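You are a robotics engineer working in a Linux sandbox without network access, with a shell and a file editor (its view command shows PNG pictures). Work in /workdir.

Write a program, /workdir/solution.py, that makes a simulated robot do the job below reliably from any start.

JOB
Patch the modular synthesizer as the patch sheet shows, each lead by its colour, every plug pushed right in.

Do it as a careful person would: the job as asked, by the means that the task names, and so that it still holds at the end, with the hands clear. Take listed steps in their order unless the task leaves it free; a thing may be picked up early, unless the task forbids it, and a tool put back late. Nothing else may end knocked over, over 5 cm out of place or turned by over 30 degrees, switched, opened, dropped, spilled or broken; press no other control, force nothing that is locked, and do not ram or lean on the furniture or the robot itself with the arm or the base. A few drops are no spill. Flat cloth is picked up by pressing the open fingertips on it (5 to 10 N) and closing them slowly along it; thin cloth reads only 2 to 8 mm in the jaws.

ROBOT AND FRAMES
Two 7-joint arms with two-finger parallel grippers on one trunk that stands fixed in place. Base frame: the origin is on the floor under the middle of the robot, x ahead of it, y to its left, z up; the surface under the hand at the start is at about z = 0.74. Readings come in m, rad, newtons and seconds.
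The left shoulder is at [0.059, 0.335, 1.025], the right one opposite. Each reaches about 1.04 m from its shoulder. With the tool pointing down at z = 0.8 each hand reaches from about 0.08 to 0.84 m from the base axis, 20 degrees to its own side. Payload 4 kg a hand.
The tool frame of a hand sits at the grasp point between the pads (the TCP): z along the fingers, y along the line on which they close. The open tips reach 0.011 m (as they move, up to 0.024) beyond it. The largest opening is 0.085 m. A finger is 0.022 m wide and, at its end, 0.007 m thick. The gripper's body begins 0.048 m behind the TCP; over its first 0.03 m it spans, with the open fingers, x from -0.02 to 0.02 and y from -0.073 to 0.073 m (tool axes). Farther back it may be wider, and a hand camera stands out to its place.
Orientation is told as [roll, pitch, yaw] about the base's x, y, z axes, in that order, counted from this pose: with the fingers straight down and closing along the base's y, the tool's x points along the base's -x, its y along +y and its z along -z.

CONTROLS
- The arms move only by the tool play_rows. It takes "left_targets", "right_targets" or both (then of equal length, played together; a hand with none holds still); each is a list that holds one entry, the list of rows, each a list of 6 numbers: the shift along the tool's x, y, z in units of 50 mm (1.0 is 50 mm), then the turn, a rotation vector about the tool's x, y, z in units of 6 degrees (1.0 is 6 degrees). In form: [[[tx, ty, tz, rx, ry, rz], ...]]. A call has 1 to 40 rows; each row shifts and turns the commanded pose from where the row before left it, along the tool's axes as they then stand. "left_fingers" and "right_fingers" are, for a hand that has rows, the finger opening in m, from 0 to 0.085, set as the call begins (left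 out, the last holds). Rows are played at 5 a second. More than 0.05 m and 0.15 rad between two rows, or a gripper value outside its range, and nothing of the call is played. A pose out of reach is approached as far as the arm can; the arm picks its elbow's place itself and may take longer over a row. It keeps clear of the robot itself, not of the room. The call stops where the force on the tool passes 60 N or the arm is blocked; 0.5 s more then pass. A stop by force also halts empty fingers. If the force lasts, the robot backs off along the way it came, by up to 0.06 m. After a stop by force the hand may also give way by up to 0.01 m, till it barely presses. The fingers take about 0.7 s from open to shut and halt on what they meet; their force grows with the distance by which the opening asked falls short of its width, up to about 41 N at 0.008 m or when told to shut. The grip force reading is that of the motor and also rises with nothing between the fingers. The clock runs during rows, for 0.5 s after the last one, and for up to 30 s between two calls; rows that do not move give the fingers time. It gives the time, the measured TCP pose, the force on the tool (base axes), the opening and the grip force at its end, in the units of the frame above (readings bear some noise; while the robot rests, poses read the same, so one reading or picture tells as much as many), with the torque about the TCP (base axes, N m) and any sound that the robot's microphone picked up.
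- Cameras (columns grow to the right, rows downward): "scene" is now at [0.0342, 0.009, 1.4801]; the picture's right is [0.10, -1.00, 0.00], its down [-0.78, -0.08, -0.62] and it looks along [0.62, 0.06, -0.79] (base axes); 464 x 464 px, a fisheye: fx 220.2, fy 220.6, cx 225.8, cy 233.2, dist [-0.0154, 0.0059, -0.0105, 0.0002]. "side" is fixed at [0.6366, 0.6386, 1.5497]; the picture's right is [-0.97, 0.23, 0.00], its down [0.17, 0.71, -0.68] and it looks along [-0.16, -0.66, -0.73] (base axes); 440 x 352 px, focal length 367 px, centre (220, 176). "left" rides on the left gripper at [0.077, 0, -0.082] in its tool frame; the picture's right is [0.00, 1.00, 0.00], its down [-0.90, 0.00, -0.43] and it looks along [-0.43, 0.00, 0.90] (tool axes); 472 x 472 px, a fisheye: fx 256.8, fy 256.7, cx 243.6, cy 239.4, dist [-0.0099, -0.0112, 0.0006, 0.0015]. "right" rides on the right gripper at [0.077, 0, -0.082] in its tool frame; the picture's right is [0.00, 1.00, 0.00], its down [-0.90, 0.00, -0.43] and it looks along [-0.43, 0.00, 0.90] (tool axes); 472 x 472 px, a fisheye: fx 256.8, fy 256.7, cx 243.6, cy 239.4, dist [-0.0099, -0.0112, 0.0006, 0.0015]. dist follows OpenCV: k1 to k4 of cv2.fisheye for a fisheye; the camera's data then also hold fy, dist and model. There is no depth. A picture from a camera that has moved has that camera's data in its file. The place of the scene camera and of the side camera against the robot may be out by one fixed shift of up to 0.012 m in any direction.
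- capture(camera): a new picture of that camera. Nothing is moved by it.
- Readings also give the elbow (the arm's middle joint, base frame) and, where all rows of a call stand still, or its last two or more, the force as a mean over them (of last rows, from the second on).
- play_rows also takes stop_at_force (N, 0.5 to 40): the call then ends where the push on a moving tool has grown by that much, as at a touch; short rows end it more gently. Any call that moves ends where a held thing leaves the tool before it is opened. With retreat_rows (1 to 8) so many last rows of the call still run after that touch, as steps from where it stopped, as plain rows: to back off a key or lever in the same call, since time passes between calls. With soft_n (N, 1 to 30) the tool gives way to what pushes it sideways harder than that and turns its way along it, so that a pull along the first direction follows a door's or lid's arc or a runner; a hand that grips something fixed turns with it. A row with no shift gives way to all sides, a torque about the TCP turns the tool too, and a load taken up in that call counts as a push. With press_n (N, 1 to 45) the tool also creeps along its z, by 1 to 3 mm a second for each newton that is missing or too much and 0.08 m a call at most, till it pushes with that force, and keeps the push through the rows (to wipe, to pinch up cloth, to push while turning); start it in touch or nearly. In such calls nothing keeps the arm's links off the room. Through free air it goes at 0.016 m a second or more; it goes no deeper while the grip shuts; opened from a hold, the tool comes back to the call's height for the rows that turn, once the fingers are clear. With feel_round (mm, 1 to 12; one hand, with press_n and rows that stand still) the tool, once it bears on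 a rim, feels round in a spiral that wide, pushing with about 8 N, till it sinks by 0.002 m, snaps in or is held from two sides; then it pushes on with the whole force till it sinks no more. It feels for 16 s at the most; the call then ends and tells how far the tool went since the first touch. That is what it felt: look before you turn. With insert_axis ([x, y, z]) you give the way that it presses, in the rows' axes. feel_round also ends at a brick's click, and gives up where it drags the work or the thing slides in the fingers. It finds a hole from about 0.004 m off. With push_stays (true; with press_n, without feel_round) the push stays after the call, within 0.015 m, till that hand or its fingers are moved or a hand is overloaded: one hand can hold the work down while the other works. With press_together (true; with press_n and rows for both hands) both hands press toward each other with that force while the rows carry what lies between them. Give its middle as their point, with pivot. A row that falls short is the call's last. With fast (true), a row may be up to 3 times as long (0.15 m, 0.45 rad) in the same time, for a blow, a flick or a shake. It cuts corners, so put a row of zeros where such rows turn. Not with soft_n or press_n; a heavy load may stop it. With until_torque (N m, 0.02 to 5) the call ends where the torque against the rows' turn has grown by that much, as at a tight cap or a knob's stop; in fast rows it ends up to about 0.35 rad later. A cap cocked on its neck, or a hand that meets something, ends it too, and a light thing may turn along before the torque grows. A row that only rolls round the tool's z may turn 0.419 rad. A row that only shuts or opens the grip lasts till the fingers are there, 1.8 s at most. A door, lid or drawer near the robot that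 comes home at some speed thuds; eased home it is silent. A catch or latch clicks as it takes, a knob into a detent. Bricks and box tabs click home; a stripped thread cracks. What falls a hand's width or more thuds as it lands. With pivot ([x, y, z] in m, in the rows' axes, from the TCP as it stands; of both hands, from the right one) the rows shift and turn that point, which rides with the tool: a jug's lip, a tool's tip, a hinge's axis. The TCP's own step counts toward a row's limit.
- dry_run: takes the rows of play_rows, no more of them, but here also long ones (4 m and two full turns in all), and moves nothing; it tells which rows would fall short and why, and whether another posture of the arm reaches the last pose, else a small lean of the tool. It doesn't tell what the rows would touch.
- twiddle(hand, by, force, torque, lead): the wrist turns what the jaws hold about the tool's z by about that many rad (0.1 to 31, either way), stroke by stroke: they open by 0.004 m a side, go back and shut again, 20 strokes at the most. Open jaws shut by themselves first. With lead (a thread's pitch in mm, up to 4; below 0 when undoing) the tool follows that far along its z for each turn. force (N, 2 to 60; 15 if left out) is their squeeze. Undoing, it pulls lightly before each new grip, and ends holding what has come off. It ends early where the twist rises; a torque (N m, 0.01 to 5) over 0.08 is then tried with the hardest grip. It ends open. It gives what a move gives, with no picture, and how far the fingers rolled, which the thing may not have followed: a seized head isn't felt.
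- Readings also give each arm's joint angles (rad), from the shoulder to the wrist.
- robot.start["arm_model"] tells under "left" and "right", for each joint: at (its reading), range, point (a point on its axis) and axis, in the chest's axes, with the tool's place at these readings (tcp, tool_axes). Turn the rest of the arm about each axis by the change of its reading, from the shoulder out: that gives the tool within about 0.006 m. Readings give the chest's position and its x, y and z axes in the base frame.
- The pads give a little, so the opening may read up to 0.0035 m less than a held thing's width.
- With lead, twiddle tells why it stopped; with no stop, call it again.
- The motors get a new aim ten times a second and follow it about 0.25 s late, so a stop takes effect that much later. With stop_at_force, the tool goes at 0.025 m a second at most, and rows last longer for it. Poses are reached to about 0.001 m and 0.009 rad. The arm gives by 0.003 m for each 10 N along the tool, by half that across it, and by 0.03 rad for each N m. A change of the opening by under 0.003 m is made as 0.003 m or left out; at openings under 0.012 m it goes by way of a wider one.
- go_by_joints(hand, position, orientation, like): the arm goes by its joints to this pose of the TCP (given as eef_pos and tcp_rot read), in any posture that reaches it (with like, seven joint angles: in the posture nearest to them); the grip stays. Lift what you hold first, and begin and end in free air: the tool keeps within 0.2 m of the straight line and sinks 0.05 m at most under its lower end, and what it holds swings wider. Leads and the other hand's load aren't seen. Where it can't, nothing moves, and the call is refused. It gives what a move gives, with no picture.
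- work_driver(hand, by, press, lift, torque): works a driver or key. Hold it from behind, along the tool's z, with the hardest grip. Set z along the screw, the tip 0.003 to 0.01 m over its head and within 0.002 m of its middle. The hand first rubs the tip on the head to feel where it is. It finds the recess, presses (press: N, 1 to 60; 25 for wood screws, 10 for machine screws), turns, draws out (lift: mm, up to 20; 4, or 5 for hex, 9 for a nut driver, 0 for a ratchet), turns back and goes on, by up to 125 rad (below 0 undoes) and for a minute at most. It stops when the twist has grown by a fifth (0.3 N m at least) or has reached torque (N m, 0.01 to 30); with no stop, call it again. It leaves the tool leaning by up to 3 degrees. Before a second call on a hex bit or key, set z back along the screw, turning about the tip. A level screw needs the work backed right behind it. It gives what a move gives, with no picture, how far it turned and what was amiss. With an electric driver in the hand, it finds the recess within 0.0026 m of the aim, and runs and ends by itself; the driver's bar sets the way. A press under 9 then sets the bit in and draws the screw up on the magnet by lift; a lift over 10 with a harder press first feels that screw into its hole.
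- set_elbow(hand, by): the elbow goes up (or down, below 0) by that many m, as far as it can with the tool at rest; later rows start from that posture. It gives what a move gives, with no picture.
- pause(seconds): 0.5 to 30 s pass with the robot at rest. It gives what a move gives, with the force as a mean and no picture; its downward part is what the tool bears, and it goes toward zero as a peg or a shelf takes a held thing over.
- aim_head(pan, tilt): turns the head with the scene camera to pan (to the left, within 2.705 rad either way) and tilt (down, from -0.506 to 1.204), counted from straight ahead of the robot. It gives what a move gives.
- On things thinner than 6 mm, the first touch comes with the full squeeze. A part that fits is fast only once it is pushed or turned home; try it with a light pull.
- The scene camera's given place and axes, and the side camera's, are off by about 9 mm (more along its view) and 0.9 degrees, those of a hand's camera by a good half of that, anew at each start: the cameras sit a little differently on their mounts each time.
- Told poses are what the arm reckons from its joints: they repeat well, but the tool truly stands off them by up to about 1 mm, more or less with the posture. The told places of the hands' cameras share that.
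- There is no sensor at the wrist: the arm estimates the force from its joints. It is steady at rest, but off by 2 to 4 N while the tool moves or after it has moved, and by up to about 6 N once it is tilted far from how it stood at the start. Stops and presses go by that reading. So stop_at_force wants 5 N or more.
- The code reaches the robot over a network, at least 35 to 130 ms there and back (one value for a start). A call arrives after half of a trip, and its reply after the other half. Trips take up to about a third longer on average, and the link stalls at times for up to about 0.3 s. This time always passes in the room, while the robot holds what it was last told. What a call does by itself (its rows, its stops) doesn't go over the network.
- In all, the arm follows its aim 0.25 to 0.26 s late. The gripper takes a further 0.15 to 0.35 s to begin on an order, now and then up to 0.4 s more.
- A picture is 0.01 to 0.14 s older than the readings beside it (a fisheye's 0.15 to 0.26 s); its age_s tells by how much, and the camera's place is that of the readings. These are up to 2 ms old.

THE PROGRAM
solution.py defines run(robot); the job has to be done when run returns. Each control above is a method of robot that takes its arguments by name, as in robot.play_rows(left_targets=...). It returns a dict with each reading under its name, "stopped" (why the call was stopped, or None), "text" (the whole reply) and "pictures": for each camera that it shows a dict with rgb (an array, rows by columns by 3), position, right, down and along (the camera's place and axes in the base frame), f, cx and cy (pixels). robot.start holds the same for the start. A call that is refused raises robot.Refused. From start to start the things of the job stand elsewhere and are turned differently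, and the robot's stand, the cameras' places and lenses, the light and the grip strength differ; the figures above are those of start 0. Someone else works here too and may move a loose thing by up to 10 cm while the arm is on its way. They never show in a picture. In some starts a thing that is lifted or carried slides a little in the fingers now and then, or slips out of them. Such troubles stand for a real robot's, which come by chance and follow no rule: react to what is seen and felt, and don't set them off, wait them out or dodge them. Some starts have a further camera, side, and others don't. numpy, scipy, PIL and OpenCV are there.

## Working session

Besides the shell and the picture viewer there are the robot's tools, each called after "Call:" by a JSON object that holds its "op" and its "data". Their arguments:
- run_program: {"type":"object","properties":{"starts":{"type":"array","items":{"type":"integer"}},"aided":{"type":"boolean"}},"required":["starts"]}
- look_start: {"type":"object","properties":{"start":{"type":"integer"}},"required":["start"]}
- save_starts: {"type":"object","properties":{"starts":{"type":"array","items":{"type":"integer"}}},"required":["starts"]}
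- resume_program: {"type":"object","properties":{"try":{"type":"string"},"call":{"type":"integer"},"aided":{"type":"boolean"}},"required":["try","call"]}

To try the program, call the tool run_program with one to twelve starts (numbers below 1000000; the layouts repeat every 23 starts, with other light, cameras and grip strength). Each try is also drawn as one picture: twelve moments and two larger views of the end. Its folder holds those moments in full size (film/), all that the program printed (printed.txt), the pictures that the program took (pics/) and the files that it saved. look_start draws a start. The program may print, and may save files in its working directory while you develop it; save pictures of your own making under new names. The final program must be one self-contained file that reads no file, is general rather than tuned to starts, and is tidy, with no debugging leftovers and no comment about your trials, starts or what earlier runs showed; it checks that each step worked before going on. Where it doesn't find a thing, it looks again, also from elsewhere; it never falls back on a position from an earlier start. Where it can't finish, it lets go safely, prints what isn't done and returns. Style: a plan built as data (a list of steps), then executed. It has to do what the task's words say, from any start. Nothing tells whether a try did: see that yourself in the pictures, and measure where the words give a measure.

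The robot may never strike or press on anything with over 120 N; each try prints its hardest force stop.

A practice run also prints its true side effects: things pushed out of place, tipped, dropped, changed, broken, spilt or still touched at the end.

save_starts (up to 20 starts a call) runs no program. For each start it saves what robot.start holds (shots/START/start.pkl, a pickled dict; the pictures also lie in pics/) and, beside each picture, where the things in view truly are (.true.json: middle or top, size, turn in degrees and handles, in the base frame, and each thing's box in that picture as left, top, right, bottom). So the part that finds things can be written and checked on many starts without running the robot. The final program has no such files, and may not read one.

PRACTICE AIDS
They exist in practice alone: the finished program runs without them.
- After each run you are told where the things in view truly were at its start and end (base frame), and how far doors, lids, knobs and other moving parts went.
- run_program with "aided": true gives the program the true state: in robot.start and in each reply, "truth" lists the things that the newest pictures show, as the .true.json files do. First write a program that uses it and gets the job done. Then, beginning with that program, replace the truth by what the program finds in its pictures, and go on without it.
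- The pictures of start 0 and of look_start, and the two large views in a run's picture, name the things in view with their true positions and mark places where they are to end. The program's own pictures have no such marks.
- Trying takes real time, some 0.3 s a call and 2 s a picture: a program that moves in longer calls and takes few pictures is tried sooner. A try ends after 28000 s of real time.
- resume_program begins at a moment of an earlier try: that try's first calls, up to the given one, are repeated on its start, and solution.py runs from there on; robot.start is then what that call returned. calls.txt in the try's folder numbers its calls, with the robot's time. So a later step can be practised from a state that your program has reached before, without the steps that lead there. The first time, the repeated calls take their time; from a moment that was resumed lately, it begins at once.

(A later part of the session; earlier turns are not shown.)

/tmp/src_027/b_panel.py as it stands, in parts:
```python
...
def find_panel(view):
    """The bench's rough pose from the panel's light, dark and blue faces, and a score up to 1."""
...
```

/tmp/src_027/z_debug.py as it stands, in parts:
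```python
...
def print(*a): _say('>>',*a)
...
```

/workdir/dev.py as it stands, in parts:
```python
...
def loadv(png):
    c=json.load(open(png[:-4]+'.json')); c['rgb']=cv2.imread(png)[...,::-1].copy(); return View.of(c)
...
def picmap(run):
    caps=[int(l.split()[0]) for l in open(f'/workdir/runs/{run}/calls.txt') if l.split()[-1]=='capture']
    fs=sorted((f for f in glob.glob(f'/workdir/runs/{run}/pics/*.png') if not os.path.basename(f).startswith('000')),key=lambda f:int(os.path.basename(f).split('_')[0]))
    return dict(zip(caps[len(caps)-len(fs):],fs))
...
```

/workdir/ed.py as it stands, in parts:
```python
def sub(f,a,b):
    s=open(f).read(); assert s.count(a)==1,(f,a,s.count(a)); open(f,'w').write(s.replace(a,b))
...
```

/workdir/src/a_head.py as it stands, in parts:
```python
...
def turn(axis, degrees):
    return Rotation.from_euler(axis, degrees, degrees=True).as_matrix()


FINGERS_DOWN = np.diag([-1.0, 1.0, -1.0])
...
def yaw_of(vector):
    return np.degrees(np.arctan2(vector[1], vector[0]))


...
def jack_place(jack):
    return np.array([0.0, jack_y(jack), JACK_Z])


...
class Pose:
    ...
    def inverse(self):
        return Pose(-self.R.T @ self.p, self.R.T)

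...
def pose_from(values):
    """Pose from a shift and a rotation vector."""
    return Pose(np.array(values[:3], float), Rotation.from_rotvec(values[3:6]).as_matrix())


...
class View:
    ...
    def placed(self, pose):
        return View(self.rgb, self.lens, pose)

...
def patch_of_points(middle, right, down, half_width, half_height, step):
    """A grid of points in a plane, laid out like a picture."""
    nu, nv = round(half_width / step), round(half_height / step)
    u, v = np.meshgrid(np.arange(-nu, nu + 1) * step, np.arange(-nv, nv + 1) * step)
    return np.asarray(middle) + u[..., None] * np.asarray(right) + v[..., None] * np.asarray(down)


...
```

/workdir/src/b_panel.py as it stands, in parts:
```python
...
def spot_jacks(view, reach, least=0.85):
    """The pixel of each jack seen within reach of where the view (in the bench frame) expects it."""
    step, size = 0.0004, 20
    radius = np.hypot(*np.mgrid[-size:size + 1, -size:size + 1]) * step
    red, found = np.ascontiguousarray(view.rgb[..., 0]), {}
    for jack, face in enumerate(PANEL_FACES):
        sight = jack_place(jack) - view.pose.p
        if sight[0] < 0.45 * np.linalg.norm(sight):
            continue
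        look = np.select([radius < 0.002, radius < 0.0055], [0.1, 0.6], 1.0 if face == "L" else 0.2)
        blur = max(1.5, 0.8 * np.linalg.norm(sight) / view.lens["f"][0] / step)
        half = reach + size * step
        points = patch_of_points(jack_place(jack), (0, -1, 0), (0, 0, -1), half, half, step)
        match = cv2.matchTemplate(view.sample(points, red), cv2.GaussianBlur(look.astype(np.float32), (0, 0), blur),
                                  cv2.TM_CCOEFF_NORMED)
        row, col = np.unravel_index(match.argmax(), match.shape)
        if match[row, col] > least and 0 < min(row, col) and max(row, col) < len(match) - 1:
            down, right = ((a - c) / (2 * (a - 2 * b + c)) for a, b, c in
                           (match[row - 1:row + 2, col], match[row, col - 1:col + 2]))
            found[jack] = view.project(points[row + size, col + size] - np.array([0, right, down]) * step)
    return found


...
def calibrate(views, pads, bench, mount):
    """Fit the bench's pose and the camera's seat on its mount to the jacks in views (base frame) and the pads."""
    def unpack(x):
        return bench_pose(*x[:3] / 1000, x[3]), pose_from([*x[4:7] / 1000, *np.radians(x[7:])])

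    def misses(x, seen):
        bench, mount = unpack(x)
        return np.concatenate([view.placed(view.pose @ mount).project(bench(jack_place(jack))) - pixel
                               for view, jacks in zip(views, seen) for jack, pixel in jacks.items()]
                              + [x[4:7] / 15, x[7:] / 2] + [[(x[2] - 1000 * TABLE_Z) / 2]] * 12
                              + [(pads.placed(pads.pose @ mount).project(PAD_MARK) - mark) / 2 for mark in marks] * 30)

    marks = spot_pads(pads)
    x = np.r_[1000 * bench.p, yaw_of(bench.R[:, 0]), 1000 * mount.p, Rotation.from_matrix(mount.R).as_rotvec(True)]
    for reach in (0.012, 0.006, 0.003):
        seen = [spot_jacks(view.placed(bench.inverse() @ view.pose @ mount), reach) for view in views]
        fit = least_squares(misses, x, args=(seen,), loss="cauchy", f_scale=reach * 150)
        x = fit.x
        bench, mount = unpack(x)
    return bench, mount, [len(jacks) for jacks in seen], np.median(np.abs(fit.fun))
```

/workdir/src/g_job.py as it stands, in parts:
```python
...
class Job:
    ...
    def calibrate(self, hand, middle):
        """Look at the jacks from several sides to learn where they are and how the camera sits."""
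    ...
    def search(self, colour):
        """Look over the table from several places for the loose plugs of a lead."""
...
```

```bash
cd /workdir; cat src/c_sheet.py src/d_plugs.py; cat dev.py ed.py ev.sh lg.py sv.py mk.sh
```

```text
# ---------------------------------------------------------------- reading the sheet

def read_sheet(view):
    """The two jacks of each colour, from the arcs of the sheet's diagram; None if they don't pair up."""
    step, down = 0.0005, -SHEET_UP
    flat = view.sample(patch_of_points(SHEET_FOOT + 0.045 * SHEET_UP, (0, -1, 0), down, 0.29, 0.05, step))
    rows, cols = np.mgrid[-16:17, -16:17]
    dot = cv2.GaussianBlur((np.hypot(rows, cols) > 10).astype(np.float32), (0, 0), 2.5)
    match = cv2.GaussianBlur(cv2.matchTemplate(np.ascontiguousarray(flat.min(-1)), dot, cv2.TM_CCOEFF_NORMED), (0, 0), 1.5)
    best, counts = (0.0,), np.arange(JACKS) - (JACKS - 1) / 2
    middles = np.mgrid[20:len(match) - 20, 470:match.shape[1] - 470].reshape(2, -1, 1)
    for pitch in np.arange(0.028, 0.032, 0.0001) / step:
        for slope in np.arange(-1.0, 1.1, 0.25):
            rows, cols = middles + np.round([counts * slope, counts * pitch]).astype(int)[:, None]
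            score = match[rows, cols].mean(1)
            best = max(best, (score.max(), *rows[score.argmax()] + 16, *cols[score.argmax()] + 16))
    if best[0] < 0.45:
        return None
    ends = {}
    for jack, (row, col) in enumerate(np.reshape(best[1:], (2, JACKS)).T.astype(int)):
        paper = np.median(flat[row - 34:row - 22, col - 28:col + 29].reshape(-1, 3), 0)
        above = flat[row - 16:row - 8, col - 2:col + 3].mean((0, 1)) / paper
        within = flat[row - 6:row - 1, col - 2:col + 3].mean() / paper.mean()
        tint = chroma(150 * above)
        if np.linalg.norm(tint) > 0.3:
            ends.setdefault(max(TINTS, key=lambda c: unit(TINTS[c]) @ tint), []).append(jack)
        elif within > 0.55:
            ends.setdefault("white", []).append(jack)
    return ends if set(ends) == set(COLOURS) and all(len(e) == 2 for e in ends.values()) else None


# ---------------------------------------------------------------- finding plugs

def chroma(rgb):
    """Log ratios of red and of blue to green."""
    logs = np.log(np.asarray(rgb) + 4)
    return logs[..., [0, 2]] - logs[..., 1:2]


def ramp(values, zero, one):
    return np.clip((values - zero) / (one - zero), 0, 1).astype(np.float32)


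def colour_maps(rgb):
    """For each lead, how surely each pixel has its colour (0 to 1)."""
    smooth = cv2.GaussianBlur(rgb, (0, 0), 0.6)
    red, green, blue = np.moveaxis(smooth, -1, 0)
    tint, maps = chroma(smooth), {}
    lit = ramp(smooth.max(-1), 12, 22)
    warmth = np.maximum(red - blue, 1)
    vivid = ramp(warmth / (cv2.medianBlur(warmth.astype(np.uint8), 61) + 6), 1.4, 1.8) * ramp(warmth, 40, 60)
    for colour, pure in TINTS.items():
        ground = np.array([0.0, 0.05]) if colour == "blue" else np.array([0.18, -0.25])
        way, away = np.subtract(pure, ground), tint - ground
        along = away @ way / (way @ way)
        aside = np.abs(away @ [way[1], -way[0]]) / (way @ way) / np.maximum(along, 0.01)
        wide = 0.3 if colour in HUES else 0.55
        maps[colour] = ramp(along, 0.22, 0.62) * ramp(aside, wide + 0.08, wide - 0.08) * lit
        if colour in HUES:
            glint = vivid * ramp(along, 0.2, 0.28) * ramp(np.abs((green - blue) / warmth - HUES[colour]), 0.17, 0.12)
            maps[colour] = np.maximum(maps[colour], glint)
    around = np.maximum(cv2.medianBlur(blue.astype(np.uint8), 61), cv2.morphologyEx(blue, cv2.MORPH_OPEN, np.ones((27, 27)))) + 4
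    maps["white"] = (ramp(np.log((blue + 4) / around), 0.3, 0.75)
                     * ramp(np.linalg.norm(tint - WHITE_TINT, axis=-1), 0.30, 0.18))
    return maps


@dataclass
class Sight:
    """A view in the bench frame, with the leads' colours and the pixels that tell anything."""
    view: View
    maps: dict
    clear: np.ndarray

    def evidence(self, colour):
        """The colour's map, and the weight of each pixel: other leads may hide this one."""
        others = np.max([m for c, m in self.maps.items() if c != colour], 0)
        return self.maps[colour], self.clear * (1 - cv2.dilate(others, np.ones((2, 2))) * (1 - self.maps[colour]))


def corners(*spans):
    return np.array([[x, y, z] for x in spans[0] for y in spans[1] for z in spans[2]], float)


def rod(*rings):
    """Points round a rod along x, given as (x, radius) pairs."""
    return np.array([[x, r * np.cos(a), r * np.sin(a)] for x, r in rings for a in np.arange(8) * np.pi / 4])


def bevelled(half, bevel):
    return np.vstack([corners(*[(-h, h) for h in np.array(half) - bevel * (1 - np.eye(3)[k])]) for k in range(3)])


PLUG_PARTS = (bevelled((BODY_HALF, PLUG_HALF, PLUG_HALF), 0.0013),
              rod((-BODY_HALF, 0.0037), (-TAIL, 0.0028)), rod((-TAIL, 0.0018), (-TAIL - 0.007, 0.0018)))
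PIN = rod((BODY_HALF + 0.002, 0.0018), (PIN_TIP, 0.0018))


def plug_pose(place, yaw, pitch=0.0, roll=0.0):
    """A plug's frame: the middle of its body, with x along the pin; pitch is nose down."""
    return Pose(np.array(place, float), Rotation.from_euler("xyz", [roll, pitch, yaw], degrees=True).as_matrix())


def outside_plug(view, pose, pixels, parts=PLUG_PARTS):
    """How far each pixel lies outside the outline of a plug, in pixels."""
    distances = []
    for part in parts:
        points = view.project(pose(part))
        hull = points[cv2.convexHull(points.astype(np.float32), returnPoints=False)[:, 0]]
        normals = unit((np.roll(hull, -1, 0) - hull) @ [[0, -1], [1, 0]])
        distances.append((pixels @ normals.T - (hull * normals).sum(1)).max(1))
    return np.min(distances, 0)


def fit_outline(sights, colour, pose_of, start, prior):
    """Fit a plug's outline to its colour in the sights.  Gives the values fitted and each sight's overlap."""
    x = np.array([*start, 0.0])         # the last value is how far the colour bleeds, in pixels
    for softness, margin in ((1.0, 0.007), (0.4, 0.004)):
        windows = []
        for sight in sights:
            seen, weight = sight.evidence(colour)
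            outline = sight.view.project(pose_of(x)(np.vstack([*PLUG_PARTS, PIN])))
            reach = margin * sight.view.lens["f"][0] / np.linalg.norm(pose_of(x).p - sight.view.pose.p)
            low = np.clip(outline.min(0) - reach, 0, np.array(seen.shape[::-1]) - 2).astype(int)
            high = np.clip(outline.max(0) + reach, low + 1, np.array(seen.shape[::-1]) - 1).astype(int)
            pixels = np.mgrid[low[0]:high[0] + 1, low[1]:high[1] + 1].reshape(2, -1).T
            pixels = pixels[outside_plug(sight.view, pose_of(x), pixels, (*PLUG_PARTS, PIN)) < reach]
            if colour == "white":
                pixels = pixels[outside_plug(sight.view, pose_of(x), pixels, (PIN,)) > 1]
            windows.append((sight.view, pixels, seen[pixels[:, 1], pixels[:, 0]], weight[pixels[:, 1], pixels[:, 0]]))

        def drawn(x):
            pose = pose_of(x)
            return [0.5 - 0.5 * np.tanh((outside_plug(view, pose, pixels) - x[-1]) / (2 * softness))
                    for view, pixels, _, _ in windows]

        def misses(x):
            return np.concatenate([(d - seen) * weight for d, (_, _, seen, weight) in zip(drawn(x), windows)]
                                  + [prior(x), 3 * x[-1:]])

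        x = least_squares(misses, x, xtol=1e-4, ftol=1e-3, max_nfev=15, x_scale="jac").x
    overlaps = [np.minimum(d, seen) @ weight / (np.maximum(d, seen) @ weight + 1e-6) if d @ weight > 0.5 * d.sum() > 0
                else np.nan for d, (_, _, seen, weight) in zip(drawn(x), windows)]
    return x, np.array(overlaps)


# Probes for a quick comparison: along the plug, across it (both in mm), and whether its colour is due there.
PROBES = np.array([(s, t, 1) for s in (-10, -5, 0, 5, 10) for t in (-3.5, 3.5)]
                  + [(s, 0, 1.5) for s in (-16, -20, -24, -28, -32)]
                  + [(s, t, -1) for s in (-10, 0, 10) for t in (-10, 10)]
                  + [(s, t, -0.7) for s in (-24, -30) for t in (-7, 7)] + [(s, 0, -1.5) for s in (21, 25, 29)])


def quick_scores(sights, colour, places, axes):
    """How well plugs at these places, with their pins along these axes, agree with the sights."""
    total = 0.0
    for sight in sights:
        seen, weight = sight.evidence(colour)
        across = unit(np.cross(places - sight.view.pose.p, axes))
        points = places[:, None] + (axes[:, None] * PROBES[:, :1] + across[:, None] * PROBES[:, 1:2]) / 1000
        total = total + sight.view.sample(points, cv2.GaussianBlur((seen - 0.35) * weight, (0, 0), 0.8)) @ PROBES[:, 2]
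    return total / len(sights) / PROBES[:, 2].clip(0).sum()


@dataclass
class Plug:
    pose: Pose
    overlap: float          # how well its outline fits what is seen, from 0 to 1
    crowded: bool = False   # whether a cable lies right beside it
    crossed: bool = False   # whether its lead lies over or under another loose one


def thick_spots(sight, colour, near, radius):
    """Places on the table where the colour shows thicker than a cable."""
    points = patch_of_points([*near[:2], PLUG_HALF], (0, 1, 0), (1, 0, 0), radius, min(radius, 0.25), 0.001)
    seen, weight = (sight.view.sample(points, m) for m in sight.evidence(colour))
    fill = cv2.GaussianBlur(seen * weight, (0, 0), 4) / (cv2.GaussianBlur(weight, (0, 0), 4) + 0.1)
    spots = []
    while len(spots) < 6 and fill.max() > 0.45:
        row, col = np.unravel_index(fill.argmax(), fill.shape)
        spots.append(points[row, col])
        cv2.circle(fill, (int(col), int(row)), 16, 0, -1)
    return spots


def fit_plug(sights, colour, spot):
    """The plug that the first sight shows over this spot of the table; one sight alone takes it to lie flat."""
    eye, stereo = sights[0].view.pose.p, len(sights) > 1
    heights = np.arange(PLUG_HALF, 0.11, 0.004) if stereo else [PLUG_HALF]
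    pitches = (0, -20, 20, -40, 40, 60, 80) if stereo else (0,)
    guesses = np.array([[*(spot + (eye - spot) * (z - spot[2]) / (eye[2] - spot[2])), yaw, pitch]
                        for z in heights for pitch in pitches for yaw in range(-180, 180, 12)
                        if z >= PLUG_HALF + 0.02 * abs(np.sin(np.radians(pitch))) - 0.005])
    axes = Rotation.from_euler("zy", guesses[:, 3:5] * [-1, -1], degrees=True).as_matrix()[:, 0]
    scores = quick_scores(sights, colour, guesses[:, :3], axes) - 0.3 * guesses[:, 2]
    first = scores.argmax()
    second = np.where(axes @ axes[first] < 0, scores, -1).argmax()

    def pose_of(x):
        return plug_pose(x[:3] / 1000, *x[3:6])

    def prior(x):
        off = np.array([(x[2] - 1000 * PLUG_HALF) / 1.0, x[4] / 3, x[5] / 6])
        return np.sign(off) * np.sqrt(np.log1p(off * off)) if stereo else 10 * off

    found = []
    for k in (first, second):
        if scores[k] > scores[first] - 0.15:
            x, overlaps = fit_outline(sights, colour, pose_of, [*1000 * guesses[k, :3], *guesses[k, 3:], 0], prior)
            found.append(Plug(pose_of(x), np.nan_to_num(overlaps, nan=0.6).min() if np.isfinite(overlaps[0]) else 0.0))
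    return max(found, key=lambda plug: plug.overlap)


def distinct(plugs, apart):
    """The plugs that fit well enough, the best first, without those seen twice."""
    kept = []
    for plug in sorted(plugs, key=lambda plug: -plug.overlap):
        if plug.overlap > 0.58 and all(np.linalg.norm(plug.pose.p - other.pose.p) > apart for other in kept):
            kept.append(plug)
    return kept


def find_plugs(sights, colour, near=(-0.15, 0.0), radius=0.5):
    """The plugs of a colour round a place on the table, the best seen first."""
    plugs = []
    for first, sight in enumerate(sights):
        for spot in thick_spots(sight, colour, near, radius):
            if all(np.linalg.norm(sight.view.at_height(sight.view.project(plug.pose.p), PLUG_HALF) - spot) > 0.02
                   for plug in plugs if plug.overlap > 0.75):
                plugs.append(fit_plug(sights[first:] + sights[:first], colour, spot))
    return distinct(plugs, 0.011)


def crosses(sight, colour, others):
    """Whether a lead is seen to touch any of the others."""
    def body(colour):
        _, labels, stats, _ = cv2.connectedComponentsWithStats(np.uint8(sight.maps[colour] * sight.clear > 0.6))
        return (labels > 0) & (stats[labels, cv2.CC_STAT_AREA] > 120)

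    near = cv2.dilate(np.uint8(body(colour)), np.ones((7, 7))) > 0
    return any((near & body(other)).any() for other in others if other != colour)


def settled(plug, sights, crossed):
    """The plug as it is to be gripped: on the table, and flat, if it is nearly so; with a note of cables beside it."""
    (x, y, z), yaw, pitch = plug.pose.p, yaw_of(plug.pose.R[:, 0]), pitch_of(plug.pose)
    pitch = 0.0 if z < 0.013 and -16 < pitch < 5 else pitch + 2
    resting = -(np.vstack([*PLUG_PARTS[:2], PIN]) @ turn("y", pitch)[2]).min()
    zone = patch_of_points((-0.003, 0, 0), (0, 1, 0), (1, 0, 0), 0.021, 0.01, 0.001)
    zone = plug_pose([x, y, 0.002], yaw)(zone[:, np.abs(zone[0, :, 1]) > 0.0115])
    seen = np.min([sight.view.sample(zone, np.max(list(sight.maps.values()), 0)) for sight in sights], 0)
    pose = plug_pose([x, y, resting if z < resting + 0.007 else z - 0.002], yaw, pitch)
    return Plug(pose, plug.overlap, (seen > 0.5).sum() > 8, crossed)


def clear_stretches(sights, colour, y):
    """Where round y a lead's cable lies on the table with nothing beside or over it, as (quality, pose along it)."""
    step, found = 0.0015, []
    points = patch_of_points((-0.15, y, CABLE), (0, 1, 0), (1, 0, 0), 0.25, 0.14, step)
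    own = np.min([cv2.dilate(sight.view.sample(points, sight.maps[colour] * sight.clear), np.ones((3, 3))) for sight in sights], 0)
    busy = np.mean([sight.view.sample(points, np.max(list(sight.maps.values()), 0) * sight.clear) for sight in sights], 0)
    offsets = patch_of_points((0, 0), (0, 1), (1, 0), 0.027, 0.027, step)
    for yaw in range(-90, 90, 15):
        along, across = np.abs(np.moveaxis(offsets @ turn("z", yaw)[:2, :2], -1, 0))
        line, sides = (np.float32((along < 0.014) & part) for part in (across < 0.001, (0.0055 < across) & (across < 0.022)))
        quality = cv2.filter2D(ramp(own, 0.1, 0.5), -1, line / line.sum()) - 5 * cv2.filter2D(busy, -1, sides / sides.sum())
        quality = cv2.GaussianBlur(quality, (0, 0), 1)
        peaks = (quality > 0.4) & (quality == cv2.dilate(quality, np.ones((7, 7))))
        found += [(value, plug_pose(place, yaw)) for value, place in zip(quality[peaks], points[peaks])]
    return found


# Rows of points across a plug, where its colour shows when it is held and when it is seated.
HELD_SPOTS = np.array([[(x, y, 0.002) for y in (-0.001, 0, 0.001)] for x in np.linspace(-0.028, -0.014, 8)])
SEATED_SPOTS = np.array([[(x, y, 0.002) for y in (-0.0015, 0, 0.0015)] for x in np.linspace(-0.028, 0.004, 16)])


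def share_of(view, colour, rows):
    """The share of the rows of points in which a view shows a colour."""
    rgb, tints = view.sample(rows), np.array([*TINTS.values(), WHITE_TINT, *GROUND_TINTS])
    nearest = np.linalg.norm(chroma(rgb)[..., None, :] - tints, axis=-1).argmin(-1)
    return (nearest == COLOURS.index(colour)).any(1).mean()
import glob,json,pickle,sys,os
src=''.join(open(f).read() for f in sorted(glob.glob('/workdir/src/[a-y]_*.py')))
exec(compile(src,'sol','exec'))
np.set_printoptions(suppress=True,linewidth=200,precision=4)
def loadv(png):
    c=json.load(open(png[:-4]+'.json')); c['rgb']=cv2.imread(png)[...,::-1].copy(); return View.of(c)
def save(name,im): cv2.imwrite('/workdir/v/'+name,np.clip(im[...,::-1] if im.ndim==3 else im,0,255).astype(np.uint8))
import functools
@functools.lru_cache(None)
def picmap(run):
    caps=[int(l.split()[0]) for l in open(f'/workdir/runs/{run}/calls.txt') if l.split()[-1]=='capture']
    fs=sorted((f for f in glob.glob(f'/workdir/runs/{run}/pics/*.png') if not os.path.basename(f).startswith('000')),key=lambda f:int(os.path.basename(f).split('_')[0]))
    return dict(zip(caps[len(caps)-len(fs):],fs))
def pic(run,n): return cv2.imread(picmap(run)[n])[...,::-1].copy()
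@functools.lru_cache(None)
def runlog(run): return pickle.load(open(f'/workdir/runs/{run}/log.pkl','rb'))
def entry(run,n): return next(e for e in runlog(run) if e['kind']=='sight' and e['n']==n)
def view_at(run,n): return loadv(picmap(run)[n]).placed(Pose(*entry(run,n)['cam']))
def sight_at(run,n):
    e=entry(run,n); return sight_of(view_at(run,n),Pose(*e['tool']),e['opening'],e['seated'])
def things(t):
    if isinstance(t,dict): t=t.get('things') or sum([v for v in t.values() if isinstance(v,list)],[])
    return t or []
def tile(ims,cols):
    h=max(i.shape[0] for i in ims); w=max(i.shape[1] for i in ims); M=np.zeros((h*((len(ims)+cols-1)//cols),w*cols,3),np.uint8)
    for k,i in enumerate(ims): M[k//cols*h:k//cols*h+i.shape[0],k%cols*w:k%cols*w+i.shape[1]]=np.clip(i,0,255)
    return M
def label(im,t):
    im=np.ascontiguousarray(np.clip(im,0,255).astype(np.uint8)); cv2.putText(im,str(t),(3,13),0,0.45,(255,255,0),1); return im
def sub(f,a,b):
    s=open(f).read(); assert s.count(a)==1,(f,a,s.count(a)); open(f,'w').write(s.replace(a,b))
def between(f,a,b,new):
    s=open(f).read(); i=s.index(a); j=s.index(b,i); open(f,'w').write(s[:i]+new+s[j:])
A,B,C,D,E_,F,G,Z=['src/'+n for n in 'a_head.py b_panel.py c_sheet.py d_plugs.py e_hand.py f_plan.py g_job.py z_debug.py'.split()]
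#!/bin/sh
# ev.sh NNN : one line of events a try
for d in runs/$1_start*; do echo "== $d"; grep -E '>>|plan|way |pop|thud|stop' $d/log.txt | grep -v 'press' | sed -E 's/^\[[0-9]+s (c[0-9]+)\] */\1 /; s/ y -?[0-9.]+ / /; s/way //; s/jack //; s/ cost//; s/the fingers //; s/play +//' | cut -c1-75 | tr '\n' ';' ; echo; done
import sys,re
# compact log: lg.py run [from to]
L=open(f'runs/{sys.argv[1]}/log.txt').read().splitlines(); a,b=(map(int,sys.argv[2:4]) if len(sys.argv)>3 else (0,9999))
for l in L:
    m=re.match(r'\[\d+s c(\d+)\]',l)
    if m and a<=int(m[1])<=b:
        l=re.sub(r'stopped in row (\d+) \(\w+ hand\): ',r'stop r\1 ',l).replace('the force on the tool changed by as much as was asked; the commanded pose is now the measured one','force').replace('; the commanded pose is now the measured one','').replace(' pitch ',' p').replace(' yaw ',' y').replace(' tilt ',' t')
        print(re.sub(' +',' ',l)[:260])
exec(open('dev.py').read())
ims=[]
for a in sys.argv[1:]:
    r,ns=a.split(':')
    for n in ns.split(','):
        n=max(k for k in picmap(r) if k<=int(n))
        im=pic(r,n).astype(np.float32)[:400]; im=255*(im/255)**0.8
        ims.append(label(im,f'{r} {n}'))
save('s.png',tile(ims,3))
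#!/bin/sh
# mk.sh [final]
cd /workdir; if [ "$1" = final ]; then cat src/[a-y]_*.py > solution.py; else cat src/[a-z]_*.py > solution.py; fi; python -c "import solution" && wc -l solution.py
```

```bash
cd /workdir; head -20 runs/029_start13/log.txt | cut -c1-220; sed -n 1,45p runs/029_start13/calls.txt | awk '{printf "%s ", $0; if (NR%4==0) print ""}'; python sv.py 029_start13:15,17,19,21,23,25
```

```text
[29s c4] calib [0.6976 0.0195 0.74  ] -0.02 [-2.6603 -2.9246  2.1098] [0.1837 0.0461 0.1366] [15] 0.0 real 17
[40s c12] calib [0.7007 0.0202 0.7405] 0.1 [-2.9618 -3.0267  4.1788] [-0.3299  0.2638  0.0526] [15, 10, 12, 8, 13] 0.061 real 29
[48s c15] calib [0.7122 0.0103 0.74  ] 2.05 [ 0.3871  5.8309 -0.9541] [-0.1019  0.0108 -0.003 ] [1] 0.0 real 35
[59s c23] calib [0.7044 0.0229 0.7403] 1.5 [-1.0981  4.2737 -5.8819] [-0.199   0.6253 -1.0191] [0, 9, 6, 0, 15] 0.081 real 46
[62s c25] calib [0.7217 0.0102 0.74  ] -1.31 [ 0.9631  5.9523 -0.9551] [-0.1018  0.0263 -0.0074] [1] 0.0 real 48
[72s c33] calib [0.7105 0.0101 0.74  ] 2.25 [ 0.9631  5.9523 -0.9551] [-0.1018  0.0263 -0.0074] [1, 0, 0, 0, 0] 0.0 real 58
[83s c38] find red [38] (-112.3,19.9,6.0) yaw -16.9 pitch -0.0 ov 0.87 | (-94.6,59.6,6.0) yaw -15.0 pitch -0.0 ov 0.84    TRUE (-94.0,59.6,6.0) yaw -15 tilt 2 | (-111.1,19.7,6.0) yaw -17 tilt 1
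[83s c38] find yellow [38] (-29.5,255.4,6.0) yaw -7.1 pitch -0.0 ov 0.85 | (-22.4,309.4,6.0) yaw -6.6 pitch -0.0 ov 0.82    TRUE (-20.7,307.2,6.0) yaw -8 tilt 0 | (-28.8,254.2,6.0) yaw -8 tilt 0
[83s c38] find blue [38] (-32.5,-129.4,6.0) yaw -18.2 pitch -0.0 ov 0.82 | (-49.0,-181.0,6.0) yaw -19.7 pitch -0.0 ov 0.80    TRUE (-31.3,-129.3,6.0) yaw -18 tilt 0 | (-48.4,-180.3,6.0) yaw -18 tilt 0
[83s c38] find green [38] (-68.0,139.4,6.0) yaw -6.7 pitch -0.0 ov 0.83 | (-60.9,193.0,6.0) yaw -6.5 pitch -0.0 ov 0.83    TRUE (-59.9,192.3,6.0) yaw -8 tilt 0 | (-67.0,138.3,6.0) yaw -8 tilt 0
[83s c38] find orange [38] (-43.1,-259.6,6.0) yaw 33.2 pitch 0.0 ov 0.86 | (-12.0,-304.1,6.0) yaw 32.4 pitch 0.0 ov 0.82    TRUE 
[83s c38] find white [38] (-66.7,-43.9,6.0) yaw -30.5 pitch -0.0 ov 0.83 | (-38.4,2.5,6.0) yaw -30.3 pitch -0.0 ov 0.78 | (-82.9,444.5,6.0) yaw 163.0 pitch 0.0 ov 0.67    TRUE (-36.9,2.2,6.0) yaw -31 tilt 0 | (-65.0,-43.
[83s c38] plan red blue yellow green orange white None
[93s c44] find red [40, 42, 44] (-112.8,19.9,7.9) yaw -17.0 pitch -3.2 ov 0.85 | (-95.3,59.5,8.0) yaw -15.7 pitch -2.8 ov 0.84    TRUE (-94.0,59.6,6.0) yaw -15 tilt 2 | (-111.1,19.7,6.0) yaw -17 tilt 1
[93s c44]   settled (-112.8,19.9,6.0) yaw -17.0 pitch 0.0  crossed
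[93s c44]   settled (-95.3,59.5,6.0) yaw -15.7 pitch 0.0 crowded crossed
[93s c44] lane red -0.08 0.0 cost 8.2 opening 0.0016
[100s c48] find red [48] (-111.5,19.4,6.0) yaw -17.3 pitch -0.4 ov 0.81 | (-92.9,59.8,6.0) yaw -16.3 pitch -0.3 ov 0.80    TRUE (-94.0,59.6,6.0) yaw -15 tilt 2 | (-111.1,19.7,6.0) yaw -17 tilt 1
[100s c48]   aim due (-112.8,19.9,6.0) yaw -17.0 pitch -0.0 shift [0. 0. 0.]
[100s c48] pick right red lean 28.0 cost 0.6 q [ 0.8  0.9 -0.1  1.4 -2.3 -0.8 -1.8]
1 12.5 s go_by_joints 2 25.2 s go_by_joints 3 29.2 s play_rows 4 29.3 s capture 
5 32.7 s play_rows 6 32.8 s capture 7 35.4 s play_rows 8 35.4 s capture 
9 38.0 s play_rows 10 38.1 s capture 11 40.5 s play_rows 12 40.5 s capture 
13 44.4 s play_rows 14 47.9 s play_rows 15 48.0 s capture 16 51.3 s play_rows 
17 51.4 s capture 18 54.0 s play_rows 19 54.0 s capture 20 56.6 s play_rows 
21 56.7 s capture 22 59.1 s play_rows 23 59.1 s capture 24 61.6 s play_rows 
25 61.7 s capture 26 64.7 s play_rows 27 64.8 s capture 28 67.3 s play_rows 
29 67.4 s capture 30 70.0 s play_rows 31 70.0 s capture 32 72.4 s play_rows 
33 72.5 s capture 34 75.7 s play_rows 35 79.7 s play_rows 36 79.8 s capture 
37 83.1 s play_rows 38 83.2 s capture 39 89.5 s play_rows 40 89.5 s capture 
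41 91.0 s play_rows 42 91.1 s capture 43 92.6 s play_rows 44 92.6 s capture 
45 96.6 s play_rows 
```

View /workdir/v/s.png

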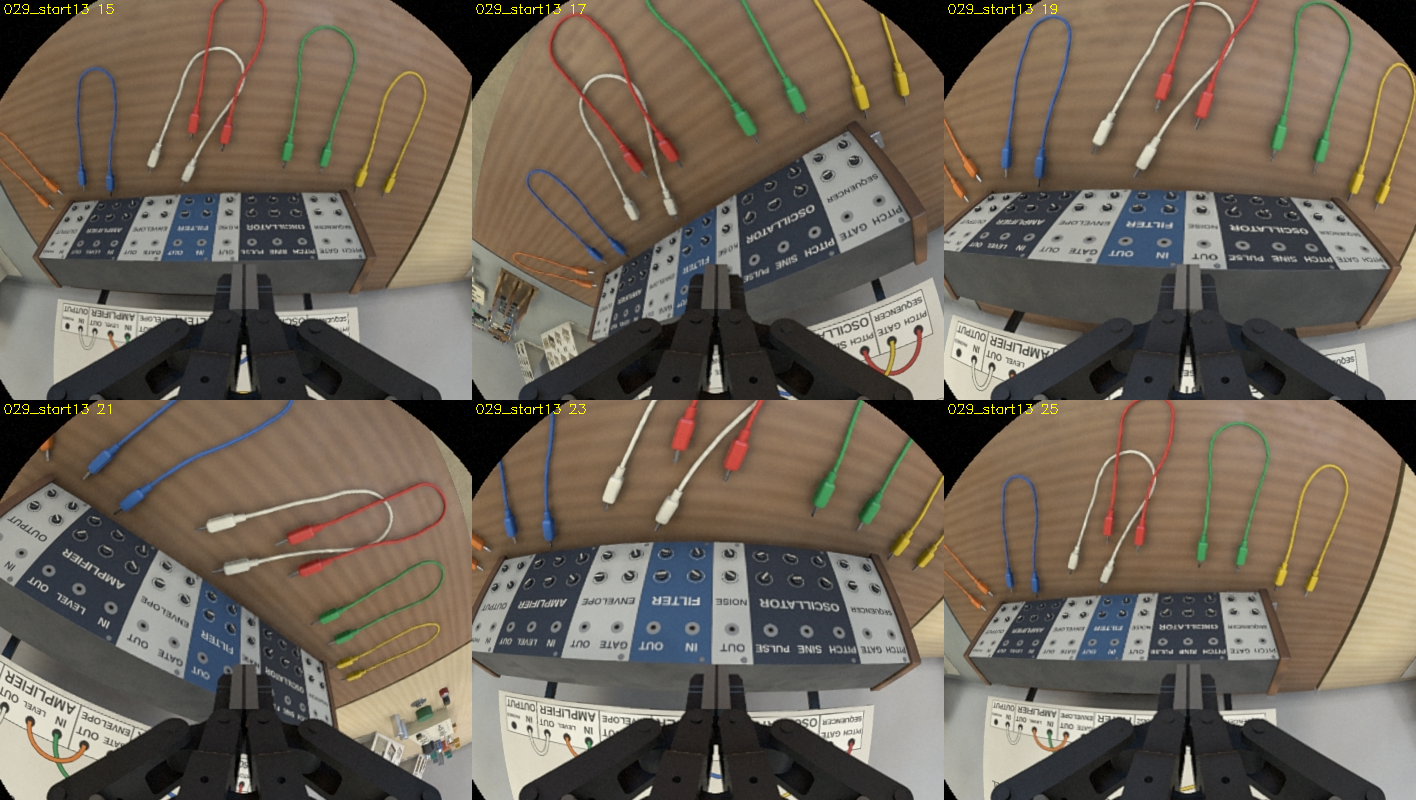

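```bash
cd /workdir; cat > t21.py <<'E'
exec(open('dev.py').read())
import re
from multiprocessing import Pool
v0=loadv('/workdir/start0/pics/000_left.png')
tool0=Pose(np.array([0.4197,0.1874,1.1305]),Rotation.from_euler('xyz',[0,0,0.002]).as_matrix()@FINGERS_DOWN)
CAM=tool0.inverse()@v0.pose
def sets(run):
    L=[l for l in open(f'runs/{run}/log.txt') if ' calib ' in l]
    ns=[int(re.search(r' c(\d+)\]',l)[1]) for l in L]
    return [(run,ns[i],L[i+1]) for i in range(0,len(ns)-1,2)]
def one(a):
    run,n,line=a
    views=[loadv(picmap(run)[n+2*k]) for k in range(5)]
    pads=views[0].placed(CAM)
    found,score=find_panel(views[0]); I=pose_from(np.zeros(6))
    b1,m1,c1,_=calibrate(views[:1],pads,found,I)
    b,m,c,miss=calibrate(views,pads,b1,I)
    out=f'{run} {n} sc {score:.2f} off {(1000*(found.p-b.p))[:2].round(0)} {yaw_of(found.R[:,0])-yaw_of(b.R[:,0]):.1f} c1 {c1} {c} {miss:.2f}'
    rng=np.random.default_rng(1); ok=0
    for k in range(6):
        seed=Pose(b.p+np.r_[rng.choice([-1,1])*0.016,rng.uniform(-0.008,0.008),0],turn('z',rng.choice([-2,2]))@b.R)
        bb,_,cc,_=calibrate(views,pads,calibrate(views[:1],pads,seed,I)[0],I)
        ok+=np.linalg.norm(bb.p-b.p)<0.0006 and sum(x>=3 for x in cc)>=4
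    return out+f' ok {ok}/6'
if __name__=='__main__':
    S=sum([sets(os.path.basename(r)) for r in sorted(glob.glob('runs/029_*')+glob.glob('runs/027_*'))],[])
    with Pool(4) as p:
        for o in p.imap(one,S): print(o)
E
python - <<'E'
exec(open('ed.py').read())
sub(B,'''        half = reach + size * step
        points = patch_of_points(jack_place(jack), (0, -1, 0), (0, 0, -1), half, half, step)
''','''        points = patch_of_points(jack_place(jack), (0, -1, 0), (0, 0, -1), min(reach, 0.014) + size * step, reach + size * step, step)
''')
sub(B,'if match[row, col] > least and 0 < min(row, col) and max(row, col) < len(match) - 1:','if match[row, col] > least and 0 < row < match.shape[0] - 1 and 0 < col < match.shape[1] - 1:')
sub(B,'for reach in (0.012, 0.006, 0.003):','for reach in (0.035, 0.012, 0.006, 0.003):')
sub(B,'f_scale=reach * 150)','f_scale=min(reach, 0.012) * 150)')
E
nproc; time python t21.py
```

```text
2
027_start0 4 sc 0.96 off [-8.  0.] -0.5 c1 [15] [15, 11, 11, 8, 13] 0.06 ok 6/6
027_start0 15 sc 0.96 off [-6. -4.] -0.7 c1 [15] [15, 8, 12, 11, 14] 0.05 ok 6/6
027_start12 4 sc 0.93 off [ 7. -4.] -0.6 c1 [15] [15, 11, 11, 9, 14] 0.06 ok 6/6
027_start12 15 sc 0.95 off [-5. -4.] 0.1 c1 [15] [15, 8, 11, 11, 14] 0.06 ok 6/6
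027_start19 4 sc 0.94 off [4. 5.] -1.2 c1 [15] [15, 8, 11, 8, 13] 0.06 ok 6/6
027_start19 15 sc 0.97 off [-8. -5.] -0.1 c1 [15] [15, 7, 11, 11, 14] 0.05 ok 6/6
027_start20 4 sc 0.97 off [1. 1.] -0.5 c1 [15] [15, 11, 11, 9, 13] 0.06 ok 6/6
027_start20 15 sc 0.96 off [-7. -2.] -0.2 c1 [15] [15, 8, 12, 11, 15] 0.09 ok 6/6
027_start21 4 sc 0.97 off [-0. -3.] 0.1 c1 [15] [15, 9, 11, 11, 14] 0.05 ok 5/6
027_start22 4 sc 0.96 off [-10.   1.] -0.1 c1 [15] [15, 11, 11, 8, 13] 0.04 ok 6/6
027_start22 15 sc 0.97 off [-3.  1.] 0.1 c1 [15] [15, 9, 11, 10, 14] 0.06 ok 6/6
029_start0 4 sc 0.96 off [-6.  1.] 0.1 c1 [15] [15, 11, 11, 8, 13] 0.06 ok 6/6
029_start0 15 sc 0.96 off [-5. -4.] -0.7 c1 [15] [15, 8, 11, 11, 15] 0.04 ok 6/6
029_start12 4 sc 0.93 off [ 7. -4.] -0.6 c1 [15] [15, 11, 11, 9, 14] 0.06 ok 6/6
029_start12 15 sc 0.95 off [-5. -4.] 0.8 c1 [15] [15, 8, 11, 11, 14] 0.04 ok 6/6
029_start13 4 sc 0.95 off [-4. -0.] 0.4 c1 [15] [15, 11, 12, 8, 13] 0.04 ok 6/6
029_start13 15 sc 0.93 off [9. 0.] -0.9 c1 [15] [15, 9, 10, 10, 15] 0.11 ok 6/6
029_start13 25 sc 0.92 off [8. 0.] -1.0 c1 [15] [15, 6, 7, 11, 13] 0.11 ok 6/6
029_start15 4 sc 0.95 off [-6. -0.] 0.1 c1 [15] [15, 9, 11, 8, 13] 0.10 ok 6/6
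029_start15 15 sc 0.92 off [-5. -6.] 0.8 c1 [14] [14, 9, 11, 11, 14] 0.12 ok 6/6
029_start16 4 sc 0.93 off [6. 5.] 0.5 c1 [15] [15, 9, 11, 10, 15] 0.06 ok 6/6
029_start16 15 sc 0.97 off [ 1. -3.] 0.0 c1 [15] [15, 11, 11, 9, 14] 0.08 ok 6/6
029_start20 4 sc 0.97 off [0. 0.] -0.6 c1 [15] [15, 10, 12, 9, 13] 0.06 ok 6/6
029_start20 15 sc 0.96 off [-7.  0.] -0.6 c1 [15] [15, 8, 12, 11, 15] 0.08 ok 6/6
029_start21 4 sc 0.96 off [-1. -4.] 0.1 c1 [15] [15, 9, 11, 11, 14] 0.08 ok 5/6
029_start4 4 sc 0.91 off [-5.  4.] -0.5 c1 [14] [14, 11, 11, 9, 13] 0.05 ok 6/6
real	1m46.395s
user	3m28.717s
sys	0m0.920s
```

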